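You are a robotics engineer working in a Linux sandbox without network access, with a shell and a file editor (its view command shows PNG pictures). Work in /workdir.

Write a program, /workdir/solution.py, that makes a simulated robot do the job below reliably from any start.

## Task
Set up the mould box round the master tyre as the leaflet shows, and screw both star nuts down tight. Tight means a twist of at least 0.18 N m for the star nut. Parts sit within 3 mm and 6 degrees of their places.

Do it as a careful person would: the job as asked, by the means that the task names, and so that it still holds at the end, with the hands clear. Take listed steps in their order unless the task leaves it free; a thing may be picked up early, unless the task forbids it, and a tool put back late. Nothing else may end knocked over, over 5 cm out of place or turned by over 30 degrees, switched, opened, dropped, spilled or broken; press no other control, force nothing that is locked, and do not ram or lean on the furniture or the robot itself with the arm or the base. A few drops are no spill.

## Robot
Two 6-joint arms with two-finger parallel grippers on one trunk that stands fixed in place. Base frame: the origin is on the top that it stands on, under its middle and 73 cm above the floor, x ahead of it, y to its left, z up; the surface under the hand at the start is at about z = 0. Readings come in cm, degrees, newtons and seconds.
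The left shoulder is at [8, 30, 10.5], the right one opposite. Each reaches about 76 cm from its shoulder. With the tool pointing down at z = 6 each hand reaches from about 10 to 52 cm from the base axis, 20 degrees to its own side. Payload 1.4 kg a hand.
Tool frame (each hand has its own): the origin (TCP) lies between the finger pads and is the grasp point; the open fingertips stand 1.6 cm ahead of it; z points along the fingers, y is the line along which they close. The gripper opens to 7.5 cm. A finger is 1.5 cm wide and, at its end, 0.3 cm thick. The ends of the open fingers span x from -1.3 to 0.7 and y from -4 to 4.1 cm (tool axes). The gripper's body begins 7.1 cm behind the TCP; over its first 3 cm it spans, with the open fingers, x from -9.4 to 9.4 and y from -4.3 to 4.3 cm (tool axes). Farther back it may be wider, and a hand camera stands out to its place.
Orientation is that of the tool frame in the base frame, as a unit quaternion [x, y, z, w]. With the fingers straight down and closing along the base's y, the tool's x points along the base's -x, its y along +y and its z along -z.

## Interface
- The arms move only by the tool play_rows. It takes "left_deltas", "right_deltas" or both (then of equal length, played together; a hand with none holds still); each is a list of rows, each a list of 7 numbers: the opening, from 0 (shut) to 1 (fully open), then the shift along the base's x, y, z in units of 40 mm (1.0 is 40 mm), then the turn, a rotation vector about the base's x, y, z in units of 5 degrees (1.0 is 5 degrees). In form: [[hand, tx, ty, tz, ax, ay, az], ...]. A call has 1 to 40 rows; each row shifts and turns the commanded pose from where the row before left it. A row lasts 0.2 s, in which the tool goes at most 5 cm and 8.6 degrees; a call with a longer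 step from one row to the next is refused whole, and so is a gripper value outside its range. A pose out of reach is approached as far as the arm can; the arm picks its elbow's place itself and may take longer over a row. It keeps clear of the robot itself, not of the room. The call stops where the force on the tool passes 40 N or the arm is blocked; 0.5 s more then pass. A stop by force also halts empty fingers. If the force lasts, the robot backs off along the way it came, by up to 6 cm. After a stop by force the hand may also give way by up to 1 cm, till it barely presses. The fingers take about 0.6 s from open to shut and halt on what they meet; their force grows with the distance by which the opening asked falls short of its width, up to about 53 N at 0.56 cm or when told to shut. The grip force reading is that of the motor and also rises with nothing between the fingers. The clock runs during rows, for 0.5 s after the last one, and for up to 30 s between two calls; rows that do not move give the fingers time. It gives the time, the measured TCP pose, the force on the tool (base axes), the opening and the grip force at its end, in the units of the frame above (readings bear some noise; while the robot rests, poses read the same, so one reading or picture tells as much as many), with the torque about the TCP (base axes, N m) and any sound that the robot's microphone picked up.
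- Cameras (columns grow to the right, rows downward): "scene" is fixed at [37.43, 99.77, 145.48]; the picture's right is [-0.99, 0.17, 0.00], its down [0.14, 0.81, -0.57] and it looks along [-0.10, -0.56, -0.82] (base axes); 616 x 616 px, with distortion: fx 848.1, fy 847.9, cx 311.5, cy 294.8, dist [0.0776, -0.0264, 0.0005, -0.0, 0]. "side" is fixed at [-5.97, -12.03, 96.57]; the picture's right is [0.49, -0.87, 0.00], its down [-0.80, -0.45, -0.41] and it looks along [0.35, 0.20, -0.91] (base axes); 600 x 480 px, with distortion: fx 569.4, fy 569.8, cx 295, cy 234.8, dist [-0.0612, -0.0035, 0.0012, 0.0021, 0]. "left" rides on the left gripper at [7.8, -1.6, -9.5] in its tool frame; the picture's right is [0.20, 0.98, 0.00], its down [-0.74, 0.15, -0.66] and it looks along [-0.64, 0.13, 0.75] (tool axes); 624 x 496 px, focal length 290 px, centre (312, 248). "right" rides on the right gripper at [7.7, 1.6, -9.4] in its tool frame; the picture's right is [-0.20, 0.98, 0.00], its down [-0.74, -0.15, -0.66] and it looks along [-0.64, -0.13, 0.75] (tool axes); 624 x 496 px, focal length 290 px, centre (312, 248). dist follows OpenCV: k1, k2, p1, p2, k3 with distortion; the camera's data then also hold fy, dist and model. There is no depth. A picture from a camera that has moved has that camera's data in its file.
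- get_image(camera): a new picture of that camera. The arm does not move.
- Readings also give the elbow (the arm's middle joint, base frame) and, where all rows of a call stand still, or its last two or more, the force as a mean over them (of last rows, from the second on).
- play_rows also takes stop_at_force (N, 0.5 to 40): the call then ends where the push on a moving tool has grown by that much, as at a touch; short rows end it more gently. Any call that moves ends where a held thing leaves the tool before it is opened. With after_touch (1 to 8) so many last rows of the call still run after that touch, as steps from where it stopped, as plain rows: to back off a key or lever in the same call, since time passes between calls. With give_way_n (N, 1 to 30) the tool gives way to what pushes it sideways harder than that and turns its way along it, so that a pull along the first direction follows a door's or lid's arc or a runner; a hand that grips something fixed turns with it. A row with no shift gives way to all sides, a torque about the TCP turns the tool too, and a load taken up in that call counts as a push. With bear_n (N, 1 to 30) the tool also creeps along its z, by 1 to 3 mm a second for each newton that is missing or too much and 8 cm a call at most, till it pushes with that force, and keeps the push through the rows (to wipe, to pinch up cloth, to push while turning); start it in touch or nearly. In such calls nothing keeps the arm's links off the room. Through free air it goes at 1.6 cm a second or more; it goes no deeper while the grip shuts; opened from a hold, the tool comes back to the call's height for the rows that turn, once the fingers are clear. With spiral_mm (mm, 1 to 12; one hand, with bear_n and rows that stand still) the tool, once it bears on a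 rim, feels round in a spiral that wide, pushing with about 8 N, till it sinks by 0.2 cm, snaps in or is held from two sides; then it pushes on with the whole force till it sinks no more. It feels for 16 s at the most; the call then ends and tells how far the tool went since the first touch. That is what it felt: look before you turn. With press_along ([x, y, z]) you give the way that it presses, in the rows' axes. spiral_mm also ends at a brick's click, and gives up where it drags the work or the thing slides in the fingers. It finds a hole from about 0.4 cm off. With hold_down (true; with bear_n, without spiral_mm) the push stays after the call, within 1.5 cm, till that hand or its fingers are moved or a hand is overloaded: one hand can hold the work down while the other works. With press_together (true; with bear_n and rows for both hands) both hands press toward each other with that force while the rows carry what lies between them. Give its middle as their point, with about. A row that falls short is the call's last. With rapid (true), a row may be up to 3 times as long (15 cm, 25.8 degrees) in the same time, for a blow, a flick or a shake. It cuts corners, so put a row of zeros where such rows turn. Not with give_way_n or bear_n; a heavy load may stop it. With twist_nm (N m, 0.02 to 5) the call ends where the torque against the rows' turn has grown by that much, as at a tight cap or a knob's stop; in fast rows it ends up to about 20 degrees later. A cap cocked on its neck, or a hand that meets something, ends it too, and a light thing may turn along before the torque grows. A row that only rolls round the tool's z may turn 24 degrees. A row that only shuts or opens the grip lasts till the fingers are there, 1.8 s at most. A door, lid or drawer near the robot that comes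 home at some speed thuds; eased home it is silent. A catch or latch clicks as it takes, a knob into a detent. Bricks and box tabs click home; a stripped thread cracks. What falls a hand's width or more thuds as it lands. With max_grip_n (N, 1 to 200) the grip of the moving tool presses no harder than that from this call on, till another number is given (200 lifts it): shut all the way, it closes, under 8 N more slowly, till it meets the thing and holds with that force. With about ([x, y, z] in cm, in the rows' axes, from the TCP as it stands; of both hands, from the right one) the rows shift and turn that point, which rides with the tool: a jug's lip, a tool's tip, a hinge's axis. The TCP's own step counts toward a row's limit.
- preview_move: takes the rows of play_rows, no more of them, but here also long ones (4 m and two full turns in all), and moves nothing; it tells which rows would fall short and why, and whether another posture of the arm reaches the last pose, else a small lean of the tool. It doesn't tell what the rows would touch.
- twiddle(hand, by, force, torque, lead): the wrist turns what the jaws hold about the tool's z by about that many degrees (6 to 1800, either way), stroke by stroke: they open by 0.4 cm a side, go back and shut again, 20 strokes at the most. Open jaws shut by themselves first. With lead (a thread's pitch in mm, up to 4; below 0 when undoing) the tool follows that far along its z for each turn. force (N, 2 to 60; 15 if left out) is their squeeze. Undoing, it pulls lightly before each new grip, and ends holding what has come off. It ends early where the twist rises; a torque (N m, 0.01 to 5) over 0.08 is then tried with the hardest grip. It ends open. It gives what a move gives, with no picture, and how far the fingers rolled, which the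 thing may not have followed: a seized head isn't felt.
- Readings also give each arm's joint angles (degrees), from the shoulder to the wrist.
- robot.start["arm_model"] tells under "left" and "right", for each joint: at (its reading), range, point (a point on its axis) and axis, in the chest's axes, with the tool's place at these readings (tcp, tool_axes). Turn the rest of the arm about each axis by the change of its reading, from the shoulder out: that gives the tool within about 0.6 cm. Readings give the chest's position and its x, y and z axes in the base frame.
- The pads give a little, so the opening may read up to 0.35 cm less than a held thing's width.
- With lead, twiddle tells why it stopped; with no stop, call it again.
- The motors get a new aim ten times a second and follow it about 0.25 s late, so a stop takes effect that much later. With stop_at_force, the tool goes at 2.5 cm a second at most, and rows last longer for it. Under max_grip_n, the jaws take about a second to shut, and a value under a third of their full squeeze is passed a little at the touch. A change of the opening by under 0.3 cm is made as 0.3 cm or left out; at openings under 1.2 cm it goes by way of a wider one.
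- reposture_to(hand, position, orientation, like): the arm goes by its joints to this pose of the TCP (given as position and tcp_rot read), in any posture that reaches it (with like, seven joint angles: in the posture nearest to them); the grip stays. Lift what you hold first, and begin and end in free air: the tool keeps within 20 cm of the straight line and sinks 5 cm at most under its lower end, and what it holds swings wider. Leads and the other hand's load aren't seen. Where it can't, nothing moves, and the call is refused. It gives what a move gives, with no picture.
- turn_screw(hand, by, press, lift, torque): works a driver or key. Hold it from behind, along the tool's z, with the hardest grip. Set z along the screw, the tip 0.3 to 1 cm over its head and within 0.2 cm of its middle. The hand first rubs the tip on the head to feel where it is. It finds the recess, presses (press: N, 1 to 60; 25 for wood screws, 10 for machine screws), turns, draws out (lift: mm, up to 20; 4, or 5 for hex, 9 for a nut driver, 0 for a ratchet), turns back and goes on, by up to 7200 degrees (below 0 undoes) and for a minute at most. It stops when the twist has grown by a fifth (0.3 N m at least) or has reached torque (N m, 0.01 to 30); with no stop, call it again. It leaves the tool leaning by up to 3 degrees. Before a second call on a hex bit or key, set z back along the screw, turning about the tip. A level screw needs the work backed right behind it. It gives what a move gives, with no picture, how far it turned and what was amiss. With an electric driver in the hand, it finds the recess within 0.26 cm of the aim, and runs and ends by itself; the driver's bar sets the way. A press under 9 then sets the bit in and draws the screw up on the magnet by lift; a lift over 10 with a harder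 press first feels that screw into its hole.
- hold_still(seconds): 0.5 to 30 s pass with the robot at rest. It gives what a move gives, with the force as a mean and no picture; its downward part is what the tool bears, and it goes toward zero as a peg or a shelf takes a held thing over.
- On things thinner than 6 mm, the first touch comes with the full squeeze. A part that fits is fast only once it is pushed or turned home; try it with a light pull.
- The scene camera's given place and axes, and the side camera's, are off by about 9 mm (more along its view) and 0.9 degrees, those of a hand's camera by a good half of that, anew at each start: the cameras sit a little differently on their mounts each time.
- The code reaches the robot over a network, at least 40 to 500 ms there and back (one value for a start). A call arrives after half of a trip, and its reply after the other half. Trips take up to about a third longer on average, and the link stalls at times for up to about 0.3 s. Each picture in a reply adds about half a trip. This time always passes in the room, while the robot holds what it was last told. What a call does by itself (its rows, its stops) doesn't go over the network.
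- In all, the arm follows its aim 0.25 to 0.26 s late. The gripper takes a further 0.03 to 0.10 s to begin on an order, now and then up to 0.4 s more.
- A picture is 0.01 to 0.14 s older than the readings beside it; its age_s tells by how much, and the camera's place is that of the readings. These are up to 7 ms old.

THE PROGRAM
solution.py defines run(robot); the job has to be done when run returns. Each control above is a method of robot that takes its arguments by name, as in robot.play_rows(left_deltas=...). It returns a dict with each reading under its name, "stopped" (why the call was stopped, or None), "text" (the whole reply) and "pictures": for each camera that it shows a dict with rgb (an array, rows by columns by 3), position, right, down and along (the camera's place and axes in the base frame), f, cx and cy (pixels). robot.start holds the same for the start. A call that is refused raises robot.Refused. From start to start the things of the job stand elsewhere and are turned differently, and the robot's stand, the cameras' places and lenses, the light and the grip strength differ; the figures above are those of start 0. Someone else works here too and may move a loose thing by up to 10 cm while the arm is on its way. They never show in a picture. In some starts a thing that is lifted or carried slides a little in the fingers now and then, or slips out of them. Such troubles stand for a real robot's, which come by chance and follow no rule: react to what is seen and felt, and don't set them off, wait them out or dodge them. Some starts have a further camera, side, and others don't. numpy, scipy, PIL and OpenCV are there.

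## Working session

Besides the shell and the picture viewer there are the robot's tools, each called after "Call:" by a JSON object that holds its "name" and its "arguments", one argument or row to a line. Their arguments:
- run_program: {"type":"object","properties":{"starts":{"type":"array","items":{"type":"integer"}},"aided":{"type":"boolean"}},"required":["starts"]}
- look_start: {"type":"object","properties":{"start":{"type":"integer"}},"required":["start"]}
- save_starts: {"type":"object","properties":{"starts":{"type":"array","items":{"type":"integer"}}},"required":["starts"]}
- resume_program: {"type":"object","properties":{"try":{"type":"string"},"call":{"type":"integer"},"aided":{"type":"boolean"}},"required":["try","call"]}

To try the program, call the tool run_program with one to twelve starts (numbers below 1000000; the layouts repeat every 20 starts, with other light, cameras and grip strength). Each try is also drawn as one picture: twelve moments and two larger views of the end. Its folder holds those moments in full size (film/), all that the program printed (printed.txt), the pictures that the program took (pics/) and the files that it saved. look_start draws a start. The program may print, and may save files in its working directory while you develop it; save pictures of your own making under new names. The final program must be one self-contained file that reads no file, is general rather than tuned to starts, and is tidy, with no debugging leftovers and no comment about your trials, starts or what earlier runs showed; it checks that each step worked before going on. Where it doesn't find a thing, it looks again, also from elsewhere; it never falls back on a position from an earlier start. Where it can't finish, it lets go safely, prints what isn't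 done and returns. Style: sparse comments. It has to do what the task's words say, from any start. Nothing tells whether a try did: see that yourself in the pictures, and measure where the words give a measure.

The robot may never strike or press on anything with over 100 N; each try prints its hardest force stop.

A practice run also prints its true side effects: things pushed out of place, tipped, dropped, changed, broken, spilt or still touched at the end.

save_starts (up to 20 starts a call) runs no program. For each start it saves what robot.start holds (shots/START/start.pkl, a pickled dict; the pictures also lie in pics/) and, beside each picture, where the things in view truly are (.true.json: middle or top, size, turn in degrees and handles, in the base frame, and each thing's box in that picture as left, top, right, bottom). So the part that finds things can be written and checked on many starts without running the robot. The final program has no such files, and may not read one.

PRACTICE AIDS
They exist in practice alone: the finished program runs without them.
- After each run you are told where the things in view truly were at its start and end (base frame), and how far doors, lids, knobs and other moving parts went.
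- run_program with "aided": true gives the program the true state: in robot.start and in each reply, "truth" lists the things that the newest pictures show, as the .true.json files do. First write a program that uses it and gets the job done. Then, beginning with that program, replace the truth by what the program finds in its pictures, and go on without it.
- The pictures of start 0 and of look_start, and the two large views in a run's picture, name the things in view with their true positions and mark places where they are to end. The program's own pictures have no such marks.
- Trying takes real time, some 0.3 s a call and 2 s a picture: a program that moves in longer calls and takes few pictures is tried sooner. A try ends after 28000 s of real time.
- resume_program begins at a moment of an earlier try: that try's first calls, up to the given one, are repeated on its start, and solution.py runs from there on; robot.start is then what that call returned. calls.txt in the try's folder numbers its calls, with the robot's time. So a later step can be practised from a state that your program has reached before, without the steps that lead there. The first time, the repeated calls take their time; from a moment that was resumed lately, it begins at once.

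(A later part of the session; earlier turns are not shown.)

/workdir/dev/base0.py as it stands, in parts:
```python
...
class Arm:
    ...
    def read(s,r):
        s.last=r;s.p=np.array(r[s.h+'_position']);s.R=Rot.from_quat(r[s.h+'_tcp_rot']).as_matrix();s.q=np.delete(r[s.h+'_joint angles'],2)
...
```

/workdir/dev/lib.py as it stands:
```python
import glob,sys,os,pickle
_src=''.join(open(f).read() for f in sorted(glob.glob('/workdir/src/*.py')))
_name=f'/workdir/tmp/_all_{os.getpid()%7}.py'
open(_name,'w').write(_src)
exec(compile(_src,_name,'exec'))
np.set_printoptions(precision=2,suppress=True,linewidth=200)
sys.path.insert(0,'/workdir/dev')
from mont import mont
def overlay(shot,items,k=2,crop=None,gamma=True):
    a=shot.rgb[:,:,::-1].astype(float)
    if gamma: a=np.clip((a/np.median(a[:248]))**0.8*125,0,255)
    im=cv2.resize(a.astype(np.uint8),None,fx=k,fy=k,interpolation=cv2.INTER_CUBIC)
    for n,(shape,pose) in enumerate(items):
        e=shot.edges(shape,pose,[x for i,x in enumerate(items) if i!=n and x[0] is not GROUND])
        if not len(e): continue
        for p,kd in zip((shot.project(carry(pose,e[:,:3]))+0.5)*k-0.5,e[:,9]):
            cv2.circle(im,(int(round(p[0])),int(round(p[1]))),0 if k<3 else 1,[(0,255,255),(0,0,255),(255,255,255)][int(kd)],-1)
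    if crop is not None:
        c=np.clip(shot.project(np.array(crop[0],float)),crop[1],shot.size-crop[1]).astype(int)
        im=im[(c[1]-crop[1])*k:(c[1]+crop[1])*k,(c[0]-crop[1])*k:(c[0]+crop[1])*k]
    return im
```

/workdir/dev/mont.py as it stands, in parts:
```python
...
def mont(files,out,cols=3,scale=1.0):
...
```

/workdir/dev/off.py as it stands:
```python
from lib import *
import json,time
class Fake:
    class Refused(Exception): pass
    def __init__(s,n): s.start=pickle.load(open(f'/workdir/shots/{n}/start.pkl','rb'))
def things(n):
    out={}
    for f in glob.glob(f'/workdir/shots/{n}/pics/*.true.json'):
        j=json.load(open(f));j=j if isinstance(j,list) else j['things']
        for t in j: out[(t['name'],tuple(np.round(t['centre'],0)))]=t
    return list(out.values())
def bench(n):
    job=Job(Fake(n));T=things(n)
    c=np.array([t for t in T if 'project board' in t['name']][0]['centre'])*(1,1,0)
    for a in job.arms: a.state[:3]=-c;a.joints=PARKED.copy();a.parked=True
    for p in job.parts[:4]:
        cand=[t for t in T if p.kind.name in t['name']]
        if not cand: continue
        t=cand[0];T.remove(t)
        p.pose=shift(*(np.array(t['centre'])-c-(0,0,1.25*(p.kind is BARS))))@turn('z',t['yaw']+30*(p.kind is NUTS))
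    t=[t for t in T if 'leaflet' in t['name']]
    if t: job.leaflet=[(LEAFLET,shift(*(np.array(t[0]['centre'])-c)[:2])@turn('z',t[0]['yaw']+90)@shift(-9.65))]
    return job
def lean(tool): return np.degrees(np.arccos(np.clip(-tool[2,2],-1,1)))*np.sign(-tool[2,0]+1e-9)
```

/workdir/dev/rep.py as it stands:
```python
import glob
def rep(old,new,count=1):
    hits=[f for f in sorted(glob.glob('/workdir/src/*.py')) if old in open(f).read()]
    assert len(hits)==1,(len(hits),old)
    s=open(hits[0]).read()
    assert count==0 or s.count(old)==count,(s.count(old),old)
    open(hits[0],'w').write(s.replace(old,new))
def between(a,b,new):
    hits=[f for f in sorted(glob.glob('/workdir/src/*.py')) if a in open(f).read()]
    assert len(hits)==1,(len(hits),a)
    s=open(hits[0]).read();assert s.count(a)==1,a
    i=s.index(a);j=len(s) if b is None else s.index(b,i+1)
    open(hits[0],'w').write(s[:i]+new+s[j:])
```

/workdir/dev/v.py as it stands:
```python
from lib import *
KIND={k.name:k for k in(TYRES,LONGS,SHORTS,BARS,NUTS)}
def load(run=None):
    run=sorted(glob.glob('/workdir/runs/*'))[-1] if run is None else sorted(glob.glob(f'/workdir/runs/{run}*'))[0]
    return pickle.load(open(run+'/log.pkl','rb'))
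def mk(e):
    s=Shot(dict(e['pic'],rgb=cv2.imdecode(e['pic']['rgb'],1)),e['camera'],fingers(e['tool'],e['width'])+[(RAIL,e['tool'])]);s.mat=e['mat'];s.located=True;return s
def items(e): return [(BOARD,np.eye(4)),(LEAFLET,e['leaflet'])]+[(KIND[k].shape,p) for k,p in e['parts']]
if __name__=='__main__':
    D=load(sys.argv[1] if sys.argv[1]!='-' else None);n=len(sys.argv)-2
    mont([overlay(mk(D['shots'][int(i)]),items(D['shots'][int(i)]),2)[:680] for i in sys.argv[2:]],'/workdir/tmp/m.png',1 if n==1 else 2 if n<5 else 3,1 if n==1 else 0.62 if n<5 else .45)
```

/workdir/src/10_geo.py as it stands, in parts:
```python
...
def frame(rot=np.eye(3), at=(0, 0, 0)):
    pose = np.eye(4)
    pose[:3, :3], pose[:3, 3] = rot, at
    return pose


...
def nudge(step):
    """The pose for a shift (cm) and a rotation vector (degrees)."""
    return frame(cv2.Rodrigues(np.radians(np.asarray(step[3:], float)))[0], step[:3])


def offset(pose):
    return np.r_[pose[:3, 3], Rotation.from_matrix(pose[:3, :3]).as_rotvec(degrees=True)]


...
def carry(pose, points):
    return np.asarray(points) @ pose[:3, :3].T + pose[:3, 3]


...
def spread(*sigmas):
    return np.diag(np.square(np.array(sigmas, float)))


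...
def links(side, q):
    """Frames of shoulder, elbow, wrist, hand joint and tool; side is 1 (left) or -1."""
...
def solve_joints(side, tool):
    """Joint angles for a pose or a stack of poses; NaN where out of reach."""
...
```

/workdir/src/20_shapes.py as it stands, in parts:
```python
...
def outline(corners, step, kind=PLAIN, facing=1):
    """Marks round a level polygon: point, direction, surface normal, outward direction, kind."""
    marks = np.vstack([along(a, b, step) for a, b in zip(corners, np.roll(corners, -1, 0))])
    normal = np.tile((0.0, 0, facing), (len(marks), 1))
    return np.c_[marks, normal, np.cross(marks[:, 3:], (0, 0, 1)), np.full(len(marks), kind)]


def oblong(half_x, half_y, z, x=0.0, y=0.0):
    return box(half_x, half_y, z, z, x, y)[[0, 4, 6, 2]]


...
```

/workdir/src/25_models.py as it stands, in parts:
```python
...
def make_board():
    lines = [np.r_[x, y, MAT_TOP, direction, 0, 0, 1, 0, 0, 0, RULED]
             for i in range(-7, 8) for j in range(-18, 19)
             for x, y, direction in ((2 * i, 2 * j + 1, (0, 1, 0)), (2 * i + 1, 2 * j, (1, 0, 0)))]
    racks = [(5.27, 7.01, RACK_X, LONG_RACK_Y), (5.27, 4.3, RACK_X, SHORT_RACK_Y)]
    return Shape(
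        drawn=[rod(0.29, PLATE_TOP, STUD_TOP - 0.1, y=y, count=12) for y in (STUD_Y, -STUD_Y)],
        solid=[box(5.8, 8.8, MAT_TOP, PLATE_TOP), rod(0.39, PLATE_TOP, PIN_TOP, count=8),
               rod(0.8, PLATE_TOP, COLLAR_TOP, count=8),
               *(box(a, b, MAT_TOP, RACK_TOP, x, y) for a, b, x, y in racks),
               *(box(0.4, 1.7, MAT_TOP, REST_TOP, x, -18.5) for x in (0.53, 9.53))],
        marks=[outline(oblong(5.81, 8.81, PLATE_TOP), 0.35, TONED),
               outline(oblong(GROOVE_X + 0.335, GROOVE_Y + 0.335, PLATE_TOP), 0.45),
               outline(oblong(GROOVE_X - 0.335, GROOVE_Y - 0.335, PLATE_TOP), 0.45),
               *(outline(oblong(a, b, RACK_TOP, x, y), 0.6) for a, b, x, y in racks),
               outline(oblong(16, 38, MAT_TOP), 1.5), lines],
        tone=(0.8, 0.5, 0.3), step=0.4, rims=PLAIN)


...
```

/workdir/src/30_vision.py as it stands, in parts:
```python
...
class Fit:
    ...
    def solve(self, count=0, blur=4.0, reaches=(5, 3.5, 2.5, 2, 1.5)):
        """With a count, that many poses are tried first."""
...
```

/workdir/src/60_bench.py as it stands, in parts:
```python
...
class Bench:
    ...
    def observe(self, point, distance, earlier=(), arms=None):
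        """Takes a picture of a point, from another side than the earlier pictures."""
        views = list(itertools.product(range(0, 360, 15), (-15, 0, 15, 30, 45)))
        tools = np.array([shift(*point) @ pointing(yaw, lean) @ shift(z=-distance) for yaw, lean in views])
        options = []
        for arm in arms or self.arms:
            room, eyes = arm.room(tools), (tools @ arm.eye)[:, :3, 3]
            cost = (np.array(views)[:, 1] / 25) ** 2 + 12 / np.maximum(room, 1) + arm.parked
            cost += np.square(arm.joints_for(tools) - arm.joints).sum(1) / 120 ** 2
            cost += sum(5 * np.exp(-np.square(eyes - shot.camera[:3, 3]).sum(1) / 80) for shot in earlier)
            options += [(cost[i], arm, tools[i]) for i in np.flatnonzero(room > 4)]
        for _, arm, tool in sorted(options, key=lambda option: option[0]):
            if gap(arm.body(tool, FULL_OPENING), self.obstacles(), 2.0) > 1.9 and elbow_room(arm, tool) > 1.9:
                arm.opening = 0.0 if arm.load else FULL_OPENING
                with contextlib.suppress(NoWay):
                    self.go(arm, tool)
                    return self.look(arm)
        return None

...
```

```bash
cd /workdir/dev; cat > t2.py <<'E'
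from v import *
D=load('022')
L=D['log']
for n in range(1415,1422):
    k,a,r=L[n-1]
    if k=='get_image': continue
    print(n,k,[ (x,len(y)) for x,y in a.items() if 'delt' in x],'R',np.array(r['right_position']),np.array(r['right_joint angles']),np.array(r['right_elbow']),np.array(r['right_force']),'L',np.array(r['left_position']))
    print([f[:3,3] for f in links(-1,np.delete(r['right_joint angles'],2))])
E
python t2.py; python v.py 022 34 36 37 41 56 120
```

```text
1415 play_rows [('right_deltas', 11)] R [ 23.27 -39.65  19.03] [-32.8 -19.5   0.  105.   77.9  85.3  -1.8] [  0.29 -26.29  35.4 ] [6.5 7.1 1.3] L [22.52 41.19 19.09]
[array([  7.68, -31.08,  10.5 ]), array([  0.27, -26.31,  35.39]), array([ 20.41, -39.29,  43.29]), array([ 22.19, -40.43,  36.2 ]), array([ 23.29, -39.68,  19.05])]
1416 play_rows [('left_deltas', 14)] R [ 23.27 -39.63  19.03] [-32.8 -19.5   0.  105.   78.   85.1  -1.8] [  0.29 -26.29  35.4 ] [ 5.2  7.6 -1.3] L [44.4  43.71 14.52]
[array([  7.68, -31.08,  10.5 ]), array([  0.27, -26.31,  35.39]), array([ 20.41, -39.29,  43.29]), array([ 22.17, -40.42,  36.19]), array([ 23.28, -39.61,  19.05])]
1418 play_rows [('left_deltas', 14)] R [ 23.27 -39.62  19.04] [-32.9 -19.5   0.  105.   78.   85.1  -1.8] [  0.29 -26.29  35.4 ] [ 5.5  8.9 -1.1] L [22.56 41.24 19.2 ]
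[array([  7.68, -31.09,  10.5 ]), array([  0.28, -26.3 ,  35.39]), array([ 20.39, -39.31,  43.29]), array([ 22.16, -40.45,  36.19]), array([ 23.27, -39.64,  19.05])]
1419 play_rows [('right_deltas', 16)] R [ 27.17 -39.99  19.  ] [-36.1 -18.8   0.  106.5  77.2  60.7 -76.5] [  0.8  -26.19  35.49] [-2.   4.2 -0.6] L [22.5  41.2  19.12]
[array([  7.62, -31.18,  10.5 ]), array([  0.74, -26.17,  35.49]), array([ 20.33, -40.45,  42.47]), array([ 21.88, -41.58,  35.33]), array([ 27.17, -39.99,  19.03])]
1420 play_rows [('right_deltas', 16)] R [31.31 -3.94 14.46] [ 39.3   9.4   0.   91.   61.1  65.3 -44.7] [ 10.9  -25.99  36.51] [-4.2 -4.1 -2.2] L [22.48 41.23 19.12]
[array([  7.55, -28.73,  10.5 ]), array([ 10.88, -26.  ,  36.55]), array([ 30.37, -10.05,  38.02]), array([32.19, -8.57, 31.01]), array([31.3 , -3.95, 14.46])]
```

View /workdir/tmp/m.png

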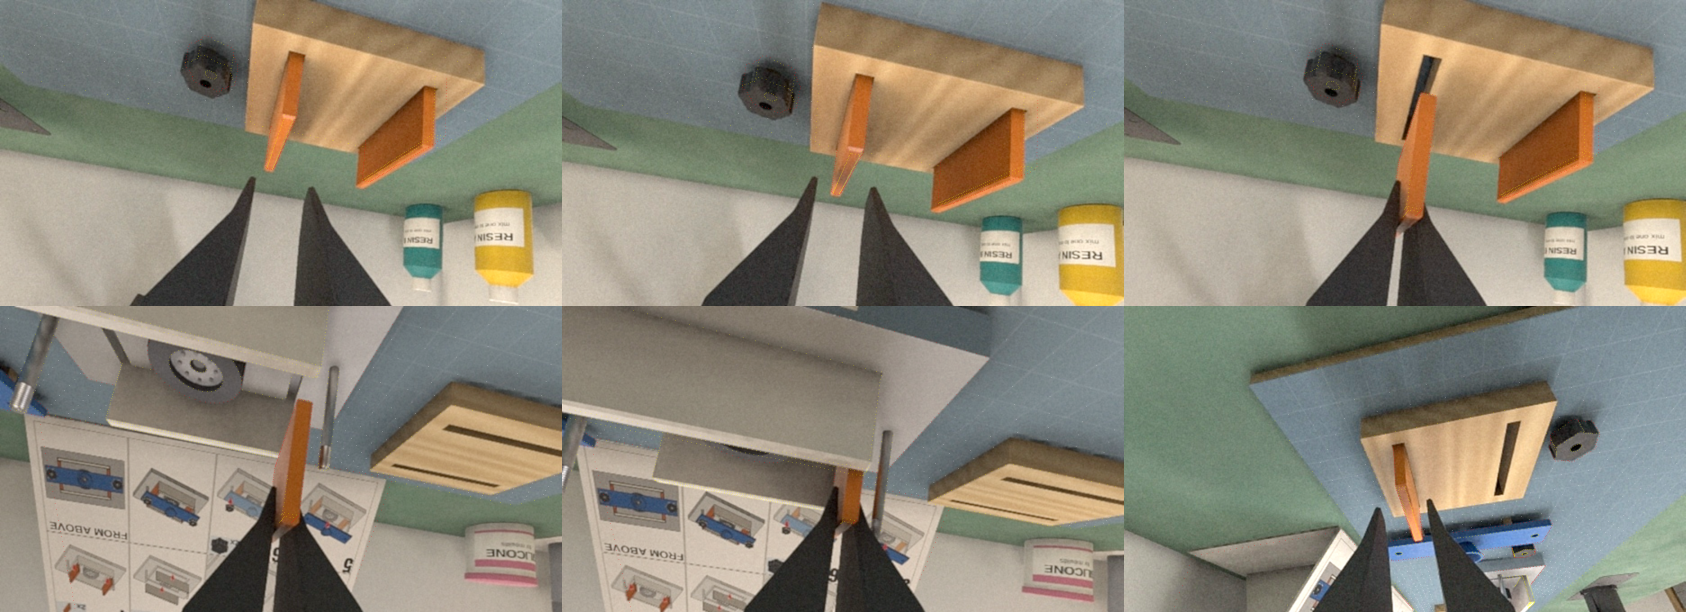

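```bash
cd /workdir/dev; cat > t3.py <<'E'
from off import *
ims=[]
for n in range(20):
    st=Fake(n).start;c=st['pictures']['scene'];im=np.ascontiguousarray(np.asarray(c['rgb'])[:,:,::-1])
    cen=np.array([t for t in things(n) if 'project board' in t['name']][0]['centre'])*(1,1,0)
    R=np.array([c['right'],c['down'],c['along']])
    def P(p):
        l=R@(np.array(p)+cen-c['position']);u=l[:2]/l[2];d=c.get('dist',[0,0]);r=u@u
        return tuple((u*(1+d[0]*r+d[1]*r*r)*c['f']+(c['cx'],c['cy'])).astype(int))
    for y,col in((-59,(0,0,255)),(59,(255,0,0))):
        for x in range(-40,45,4): cv2.circle(im,P((x,y,0)),3,col,-1)
    cv2.putText(im,'%d y%.0f'%(n,cen[1]),(5,40),0,1.3,(0,255,255),3)
    ims.append(im)
mont(ims,'/workdir/tmp/m.png',5,0.55)
E
python t3.py
```

```text
(no output)
```

View /workdir/tmp/m.png

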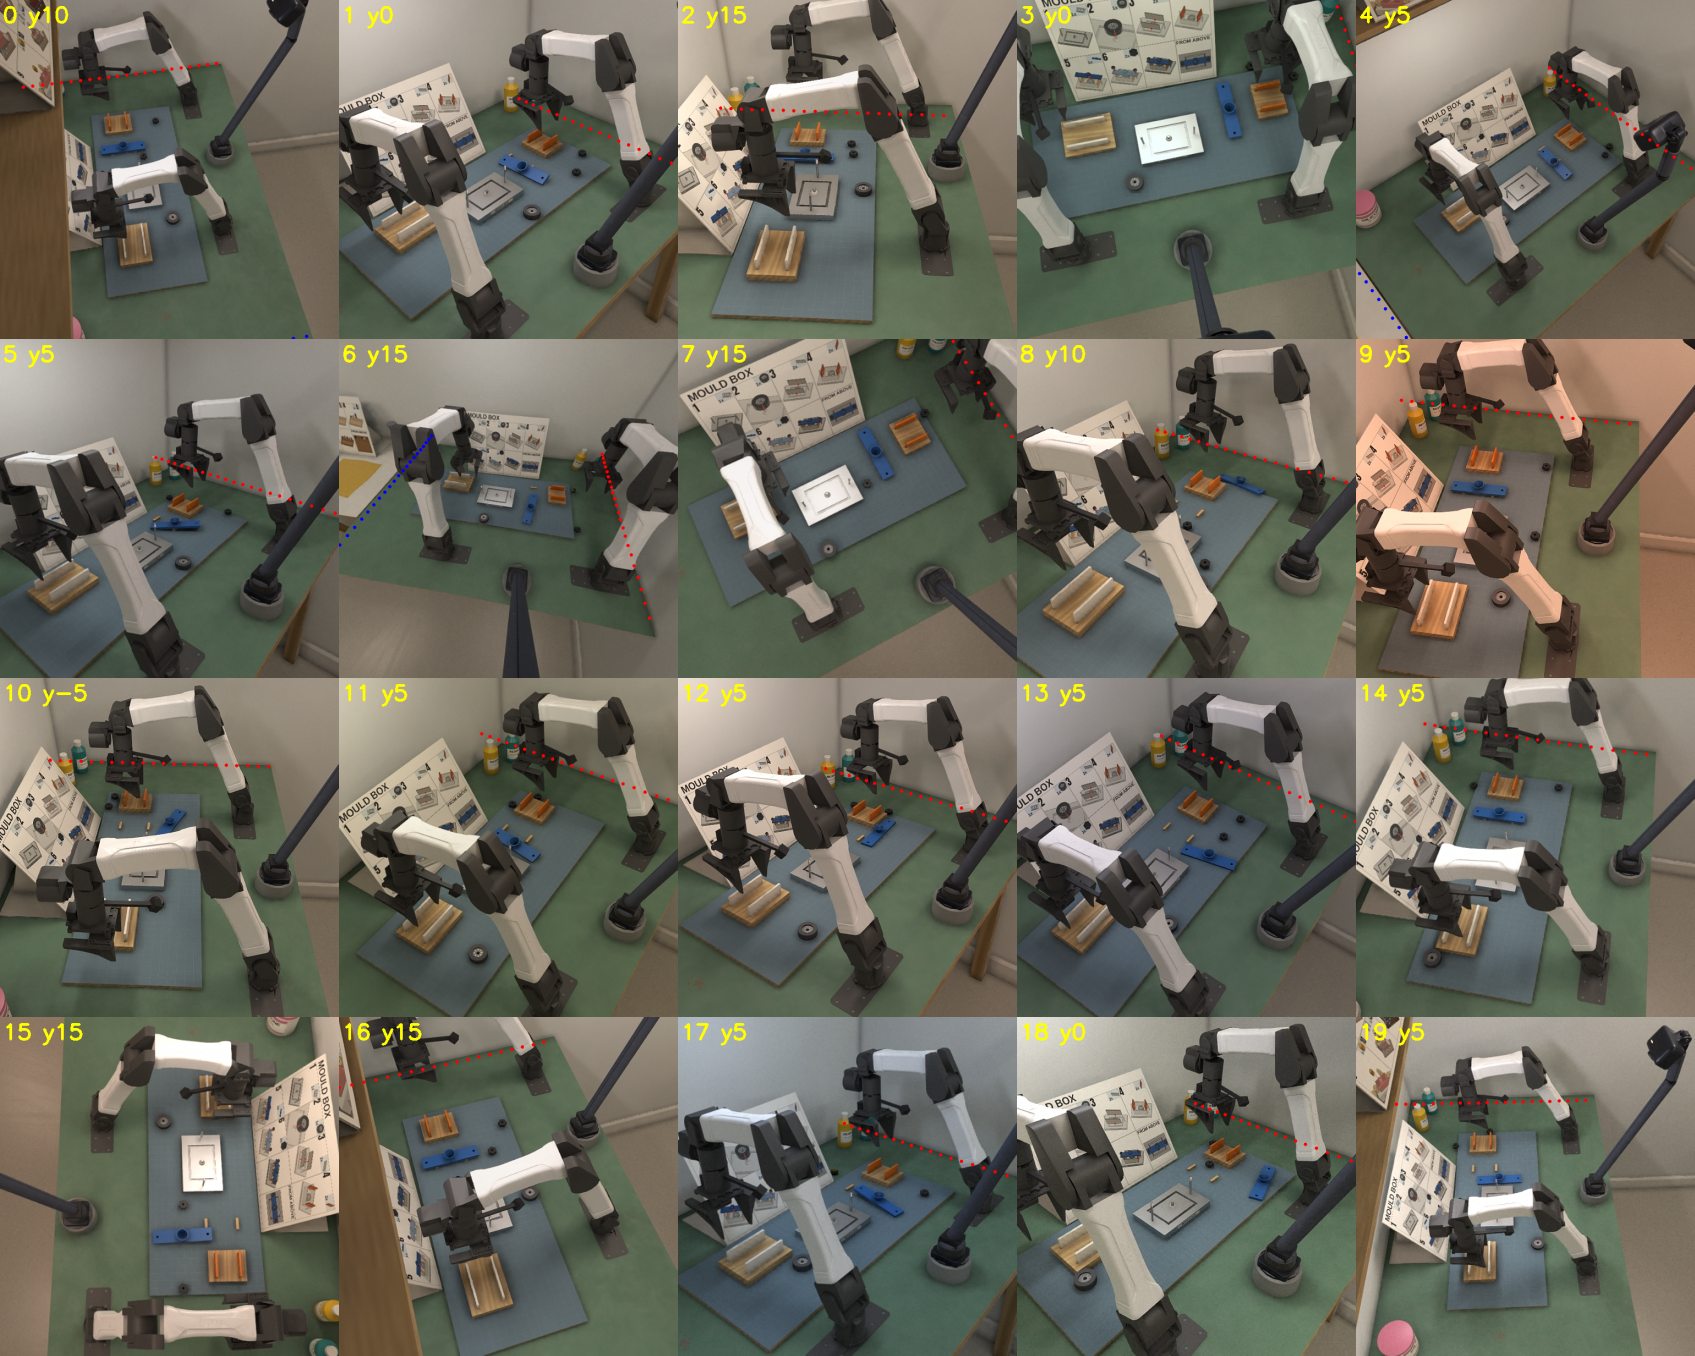

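```bash
cd /workdir/dev; cat > t3.py <<'E'
from off import *
ims=[]
for n in (0,16,19,4,9,6):
    st=Fake(n).start;c=st['pictures']['scene'];im=np.ascontiguousarray(np.asarray(c['rgb'])[:,:,::-1])
    cen=np.array([t for t in things(n) if 'project board' in t['name']][0]['centre'])*(1,1,0)
    R=np.array([c['right'],c['down'],c['along']]);print(n,np.array(c['position'])-cen)
    def P(p):
        l=R@(np.array(p)+cen-c['position']);u=l[:2]/l[2];d=c.get('dist',[0,0]);r=u@u
        return tuple((u*(1+d[0]*r+d[1]*r*r)*c['f']+(c['cx'],c['cy'])).astype(int))
    for x,z,col in((40,0,(0,0,255)),(20,45,(255,0,0)),(17,60,(0,255,0)),(15,75,(0,255,255))):
        for y in range(-58,60,4): cv2.circle(im,P((x,y,z)),2,col,-1)
    ims.append(im)
mont(ims,'/workdir/tmp/m.png',3,0.8)
E
python t3.py
```

```text
0 [  6.23  89.47 145.48]
16 [ 10.82  60.88 117.49]
19 [ -8.61  95.27 144.67]
4 [-75.1   62.8  146.84]
9 [-25.36  75.11 106.46]
6 [-44.44 -13.96  62.34]
```

View /workdir/tmp/m.png

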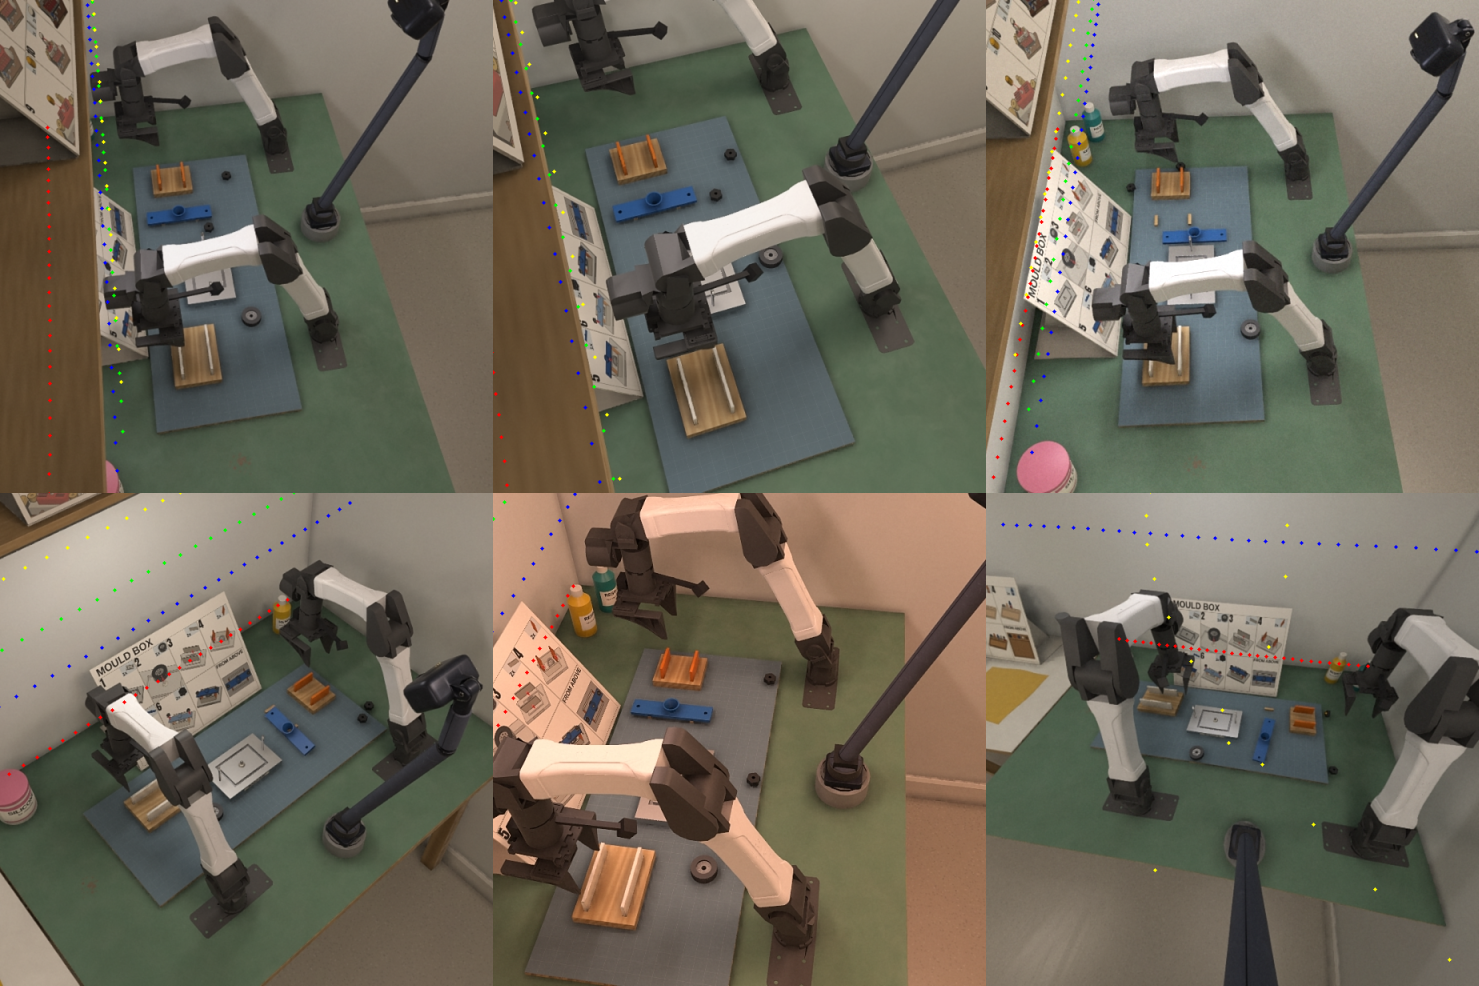

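```bash
cd /workdir/dev; cat > k1.py <<'E'
from v import *
import re
from scipy.optimize import least_squares
def data(run):
    D=load(run);L=D['log'];txt=open(glob.glob(f'/workdir/runs/{run}*')[0]+'/log.txt').read()
    bad={int(x) for x in re.findall(r'look: #(\d+) \w+ False',txt)};out={1:[],-1:[]}
    for i,e in enumerate(D['shots']):
        if i in bad or (run=='022' and i>166): continue
        r=[l for l in L[:e['n']] if l[0]!='get_image'][-1][2];nm='left' if e['side']==1 else 'right'
        rd=frame(Rotation.from_quat(r[nm+'_tcp_rot']).as_matrix(),r[nm+'_position'])
        out[e['side']].append((solve_joints(e['side'],rd),e['camera'],i))
    return out
def torques(side,q):
    sh,el,wr,ha,tool=links(side,q);g=np.array([0,0,-1.])
    com=[(carry(sh,(0,0,14)),1.2),(carry(el,(14,0,4)),1.0),(carry(ha,(1,0,0)),0.6),(carry(tool,(-3.2,0,-10)),0.8)]
    ax=[(sh,1,0),(el,1,1),(wr,1,2),(ha,0,3)]
    t=[sum(np.cross(p-f[:3,3],g*m)@f[:3,a] for p,m in com[k:])/10 for f,a,k in ax]
    t[3]*=side
    return np.r_[0,t,side*np.cross(com[3][0]-ha[:3,3],g*.8)@ha[:3,2]/10]
if __name__=='__main__':
  for run in sys.argv[1:]:
    for side,rows in data(run).items():
        Q=np.array([r[0] for r in rows]);T=np.array([torques(side,q) for q in Q])
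        print(run,side,len(rows),T.min(0),T.max(0))
        for model in('none','lin','lin+sign'):
            def res(x,full=False):
                o=[]
                for (q,cam,i),t in zip(rows,T):
                    dq=x[6:12]+(x[18:24]*t if model!='none' else 0)+(x[24:30]*np.tanh(t/0.1) if 'sign' in model else 0)
                    o.append(offset(inv(cam)@nudge(x[:6])@links(side,q+dq)[-1]@EYES[side]@nudge(x[12:18])))
                o=np.array(o)
                return o if full else np.r_[(o*(1,1,1,.3,.3,.3)).ravel()/.1,x[2:6]/.7,x[6:12]/2,x[12:18]/.5,x[18:]/2]
            x=np.zeros(30);x[:2]=-32,-10
            x=least_squares(res,x,loss='soft_l1').x;o=res(x,True)
            print('  ',model,'rms',np.sqrt((o**2).mean(0)),'max',abs(o).max(0),x[18:] if model!='none' else '')
E
python k1.py 022 020
```

```text
022 1 101 [ 0.    2.8   4.67 -0.11 -0.2  -0.01] [0.   9.4  5.84 0.87 0.11 0.01]
   none rms [0.04 0.04 0.04 0.1  0.11 0.1 ] max [0.11 0.11 0.14 0.26 0.26 0.26] 
   lin rms [0.03 0.03 0.04 0.05 0.09 0.09] max [0.09 0.1  0.09 0.15 0.24 0.26] [ 0.    0.05  0.09  0.24  1.28 -0.12  0.    0.    0.    0.    0.    0.  ]
   lin+sign rms [0.03 0.03 0.04 0.05 0.09 0.09] max [0.09 0.1  0.09 0.16 0.23 0.24] [-0.    0.05  0.09  0.26  0.44 -0.04 -0.   -0.11  0.06 -0.03  0.13 -0.42]
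022 -1 30 [ 0.    2.68  4.92 -0.02 -0.08 -0.01] [ 0.   10.74  6.05  1.08  0.17  0.01]
   none rms [0.06 0.05 0.06 0.11 0.15 0.1 ] max [0.12 0.16 0.14 0.36 0.31 0.2 ] 
   lin rms [0.05 0.05 0.06 0.07 0.14 0.09] max [0.11 0.16 0.16 0.17 0.27 0.17] [-0.    0.03  0.11  0.16  1.51  0.05  0.    0.    0.    0.    0.    0.  ]
   lin+sign rms [0.05 0.05 0.05 0.07 0.14 0.09] max [0.11 0.16 0.15 0.17 0.29 0.18] [ 0.    0.03  0.14  0.17 -0.25  0.02 -0.    0.25 -0.5   0.02  0.3   0.23]
020 1 31 [ 0.    2.51  4.86 -0.07 -0.2  -0.  ] [ 0.   11.04  5.4   0.7   0.15  0.  ]
   none rms [0.05 0.04 0.05 0.12 0.08 0.12] max [0.17 0.09 0.24 0.32 0.17 0.25] 
   lin rms [0.05 0.04 0.04 0.11 0.08 0.1 ] max [0.16 0.1  0.09 0.41 0.21 0.19] [ 0.    0.05  0.16 -0.05  0.46  0.03  0.    0.    0.    0.    0.    0.  ]
   lin+sign rms [0.05 0.04 0.04 0.11 0.08 0.1 ] max [0.17 0.1  0.09 0.4  0.2  0.21] [ 0.    0.05  0.18 -0.11  0.11  0.02  0.   -0.15 -0.19  0.02  0.07  0.21]
020 -1 66 [ 0.    2.77  4.92 -0.01 -0.16 -0.  ] [ 0.   10.13  6.03  1.08  0.32  0.01]
   none rms [0.05 0.03 0.05 0.13 0.11 0.09] max [0.13 0.11 0.12 0.38 0.26 0.28] 
   lin rms [0.05 0.03 0.04 0.08 0.1  0.09] max [0.13 0.08 0.12 0.27 0.23 0.24] [-0.    0.04  0.08  0.2   0.41  0.01  0.    0.    0.    0.    0.    0.  ]
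   lin+sign rms [0.05 0.03 0.04 0.08 0.1  0.08] max [0.14 0.09 0.12 0.26 0.24 0.23] [-0.    0.04  0.09  0.21 -0.19  0.01  0.    0.05 -0.13 -0.02  0.12  0.1 ]
```

```bash
cd /workdir/dev; cat > t1.py <<'E'
from v import *
D=load('022')
e=D['shots'][34];s=mk(e)
it=[(BOARD,STILL)]+[(SHORT_WALL,p@UPRIGHT) for p in SLOTS['short wall']]+[(NUT,p) for k,p in e['parts'] if k=='nut']
cv2.imwrite('/workdir/tmp/m.png',overlay(s,it,3)[:800,400:1700])
E
python t1.py
```

```text
(no output)
```

View /workdir/tmp/m.png

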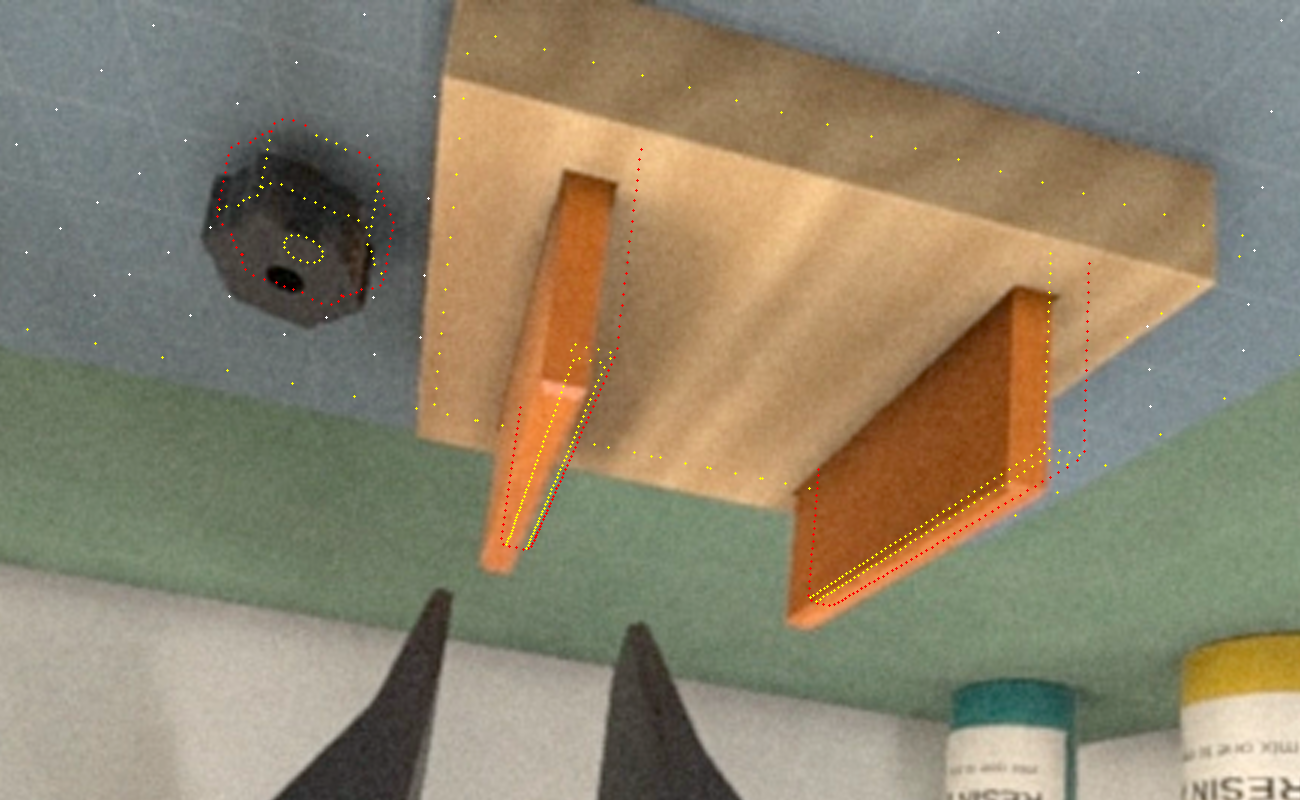

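```bash
cd /workdir/dev; python - <<'E'
from rep import *
rep("*(outline(oblong(a, b, RACK_TOP, x, y), 0.6) for a, b, x, y in racks),","*(outline(oblong(a, b, RACK_TOP, x, y), 0.45, TONED) for a, b, x, y in racks),\n               *(outline(oblong(a, b, MAT_TOP + 0.03, x, y), 1.0) for a, b, x, y in racks),")
E
cat > k2.py <<'E'
from k1 import *
import k1
D=load('022');L=D['log'];txt=open(glob.glob(f'/workdir/runs/022*')[0]+'/log.txt').read()
bad={int(x) for x in re.findall(r'look: #(\d+) \w+ False',txt)}
rows=data('022')[1][:60]
for i in sorted(bad)[:14:2]:
    e=D['shots'][i];s=mk(e)
    if e['side']!=1: continue
    f=Fit(BOARD,STILL,s.camera,spread(.5,.5,.5,1,1,1),[s],items(e)[2:]).solve(5000,6,(9,7,5,4,3,2.5,2,1.5))
    r=[l for l in L[:e['n']] if l[0]!='get_image'][-1][2]
    rd=frame(Rotation.from_quat(r['left_tcp_rot']).as_matrix(),r['left_position']);q=solve_joints(1,rd);cam=inv(f.pose)@s.camera
    print(i,round(f.share,2),f.found,f.step,(cam-s.camera)[:3,3],q,np.array(r['left_joint angles']))
    if f.share>.6: rows.append((q,cam,i))
side=1
Q=np.array([r[0] for r in rows]);T=np.array([torques(side,q) for q in Q]);print(Q[:60].min(0),Q[:60].max(0))
for model in('none','lin','gain','lin+gain'):
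    def res(x,full=False):
        o=[]
        for (q,cam,i),t in zip(rows,T):
            dq=x[6:12]+(x[18:24]*t if 'lin' in model else 0)+(x[24:30]*(q-(30,20,80,70,90,0))/100 if 'gain' in model else 0)
            o.append(offset(inv(cam)@nudge(x[:6])@links(side,q+dq)[-1]@EYES[side]@nudge(x[12:18])))
        o=np.array(o)
        return o if full else np.r_[(o*(1,1,1,.3,.3,.3)).ravel()/.1,x[2:6]/.7,x[6:12]/2,x[12:18]/.5,x[18:]/2]
    x=np.zeros(30);x[:2]=-32,-10
    x=least_squares(res,x).x;o=res(x,True)
    print('  ',model,'rms',np.sqrt((o**2).mean(0)),'last',o[-1],'\n',x)
E
python k2.py
```

```text
34 0.94 139 [-0.28  0.25  0.14 -0.58 -0.4   0.11] [ 0.22  0.22 -0.26] [ 54.88  45.12  53.85  47.53  67.43 -27.91] [ 54.9  45.1   0.   53.9  47.4  67.5 -27.9]
36 0.94 131 [-0.26  0.25  0.17 -0.61 -0.39  0.12] [ 0.2   0.24 -0.25] [ 55.56  48.1   52.94  45.93  66.51 -28.94] [ 55.6  48.    0.   53.   45.9  66.6 -28.9]
44 0.94 138 [-0.28  0.33  0.1  -0.48 -0.35  0.11] [ 0.21  0.21 -0.34] [ 55.38  50.39  46.65  51.93  68.07 -27.61] [ 55.4  50.3   0.   46.8  51.8  68.1 -27.6]
46 0.94 132 [-0.24  0.19  0.08 -0.6  -0.28  0.01] [ 0.2   0.15 -0.2 ] [ 55.52  48.92  50.41  48.72  67.67 -28.02] [ 55.5  48.9   0.   50.4  48.7  67.7 -28. ]
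48 0.94 129 [-0.27  0.2   0.1  -0.59 -0.3   0.01] [ 0.22  0.18 -0.21] [ 55.62  49.51  48.9   49.66  67.86 -27.89] [ 55.6  49.4   0.   49.   49.6  67.9 -27.9]
50 0.95 122 [-0.21  0.23  0.13 -0.59 -0.13  0.14] [ 0.16  0.17 -0.25] [ 54.53  42.98  63.14  35.92  64.76 -27.02] [ 54.5  43.    0.   63.2  35.8  64.7 -27.1]
52 0.96 139 [-0.09  0.37 -0.01 -0.48 -0.23  0.05] [ 0.03  0.06 -0.37] [ 55.06  46.97  53.26  46.43  66.83 -28.86] [ 55.1  46.9   0.   53.4  46.3  66.8 -28.8]
[  -7.96  -21.8    87.37   29.81   75.46 -108.41] [ 56.79  19.1  136.05  84.36 115.52  81.59]
   none rms [0.05 0.05 0.05 0.16 0.16 0.13] last [ 0.08  0.17 -0.09 -0.29 -0.23  0.01] 
 [-31.77 -10.22  -0.27   0.27  -0.95  -0.03   0.26   0.34   0.38  -2.19   0.83   0.66   0.08   0.39   0.33   0.09  -0.19  -0.25   0.     0.     0.     0.     0.     0.     0.     0.     0.     0.
   0.     0.  ]
   lin rms [0.04 0.03 0.04 0.05 0.1  0.1 ] last [ 0.13  0.11 -0.09  0.1   0.02  0.01] 
 [-31.66 -10.38  -0.17   0.12  -0.88  -0.03   0.25  -0.49   0.68  -2.14   1.02   0.58   0.02   0.33   0.39   0.04  -0.16  -0.21  -0.     0.07   0.     0.28   1.4   -0.21   0.     0.     0.     0.
   0.     0.  ]
   gain rms [0.04 0.03 0.04 0.07 0.1  0.1 ] last [ 0.13  0.1  -0.11  0.01  0.08  0.02] 
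 [-31.69 -10.34  -0.29   0.15  -0.91  -0.03   0.26   0.1    0.38  -1.82   0.97   0.61   0.03   0.32   0.42  -0.04  -0.17  -0.22  -0.     0.    -0.     0.     0.    -0.    -0.23   0.71  -0.07  -0.72
  -1.01  -0.  ]
   lin+gain rms [0.04 0.03 0.04 0.05 0.1  0.09] last [ 0.13  0.1  -0.11  0.04  0.1   0.02] 
 [-31.72 -10.35  -0.15   0.12  -0.9   -0.03   0.25   0.39  -0.01  -2.07   1.02   0.58   0.03   0.3    0.43  -0.01  -0.19  -0.23   0.    -0.03   0.1    0.2    0.59  -0.04  -0.29   1.09  -0.04  -0.14
  -0.64  -0.01]
```

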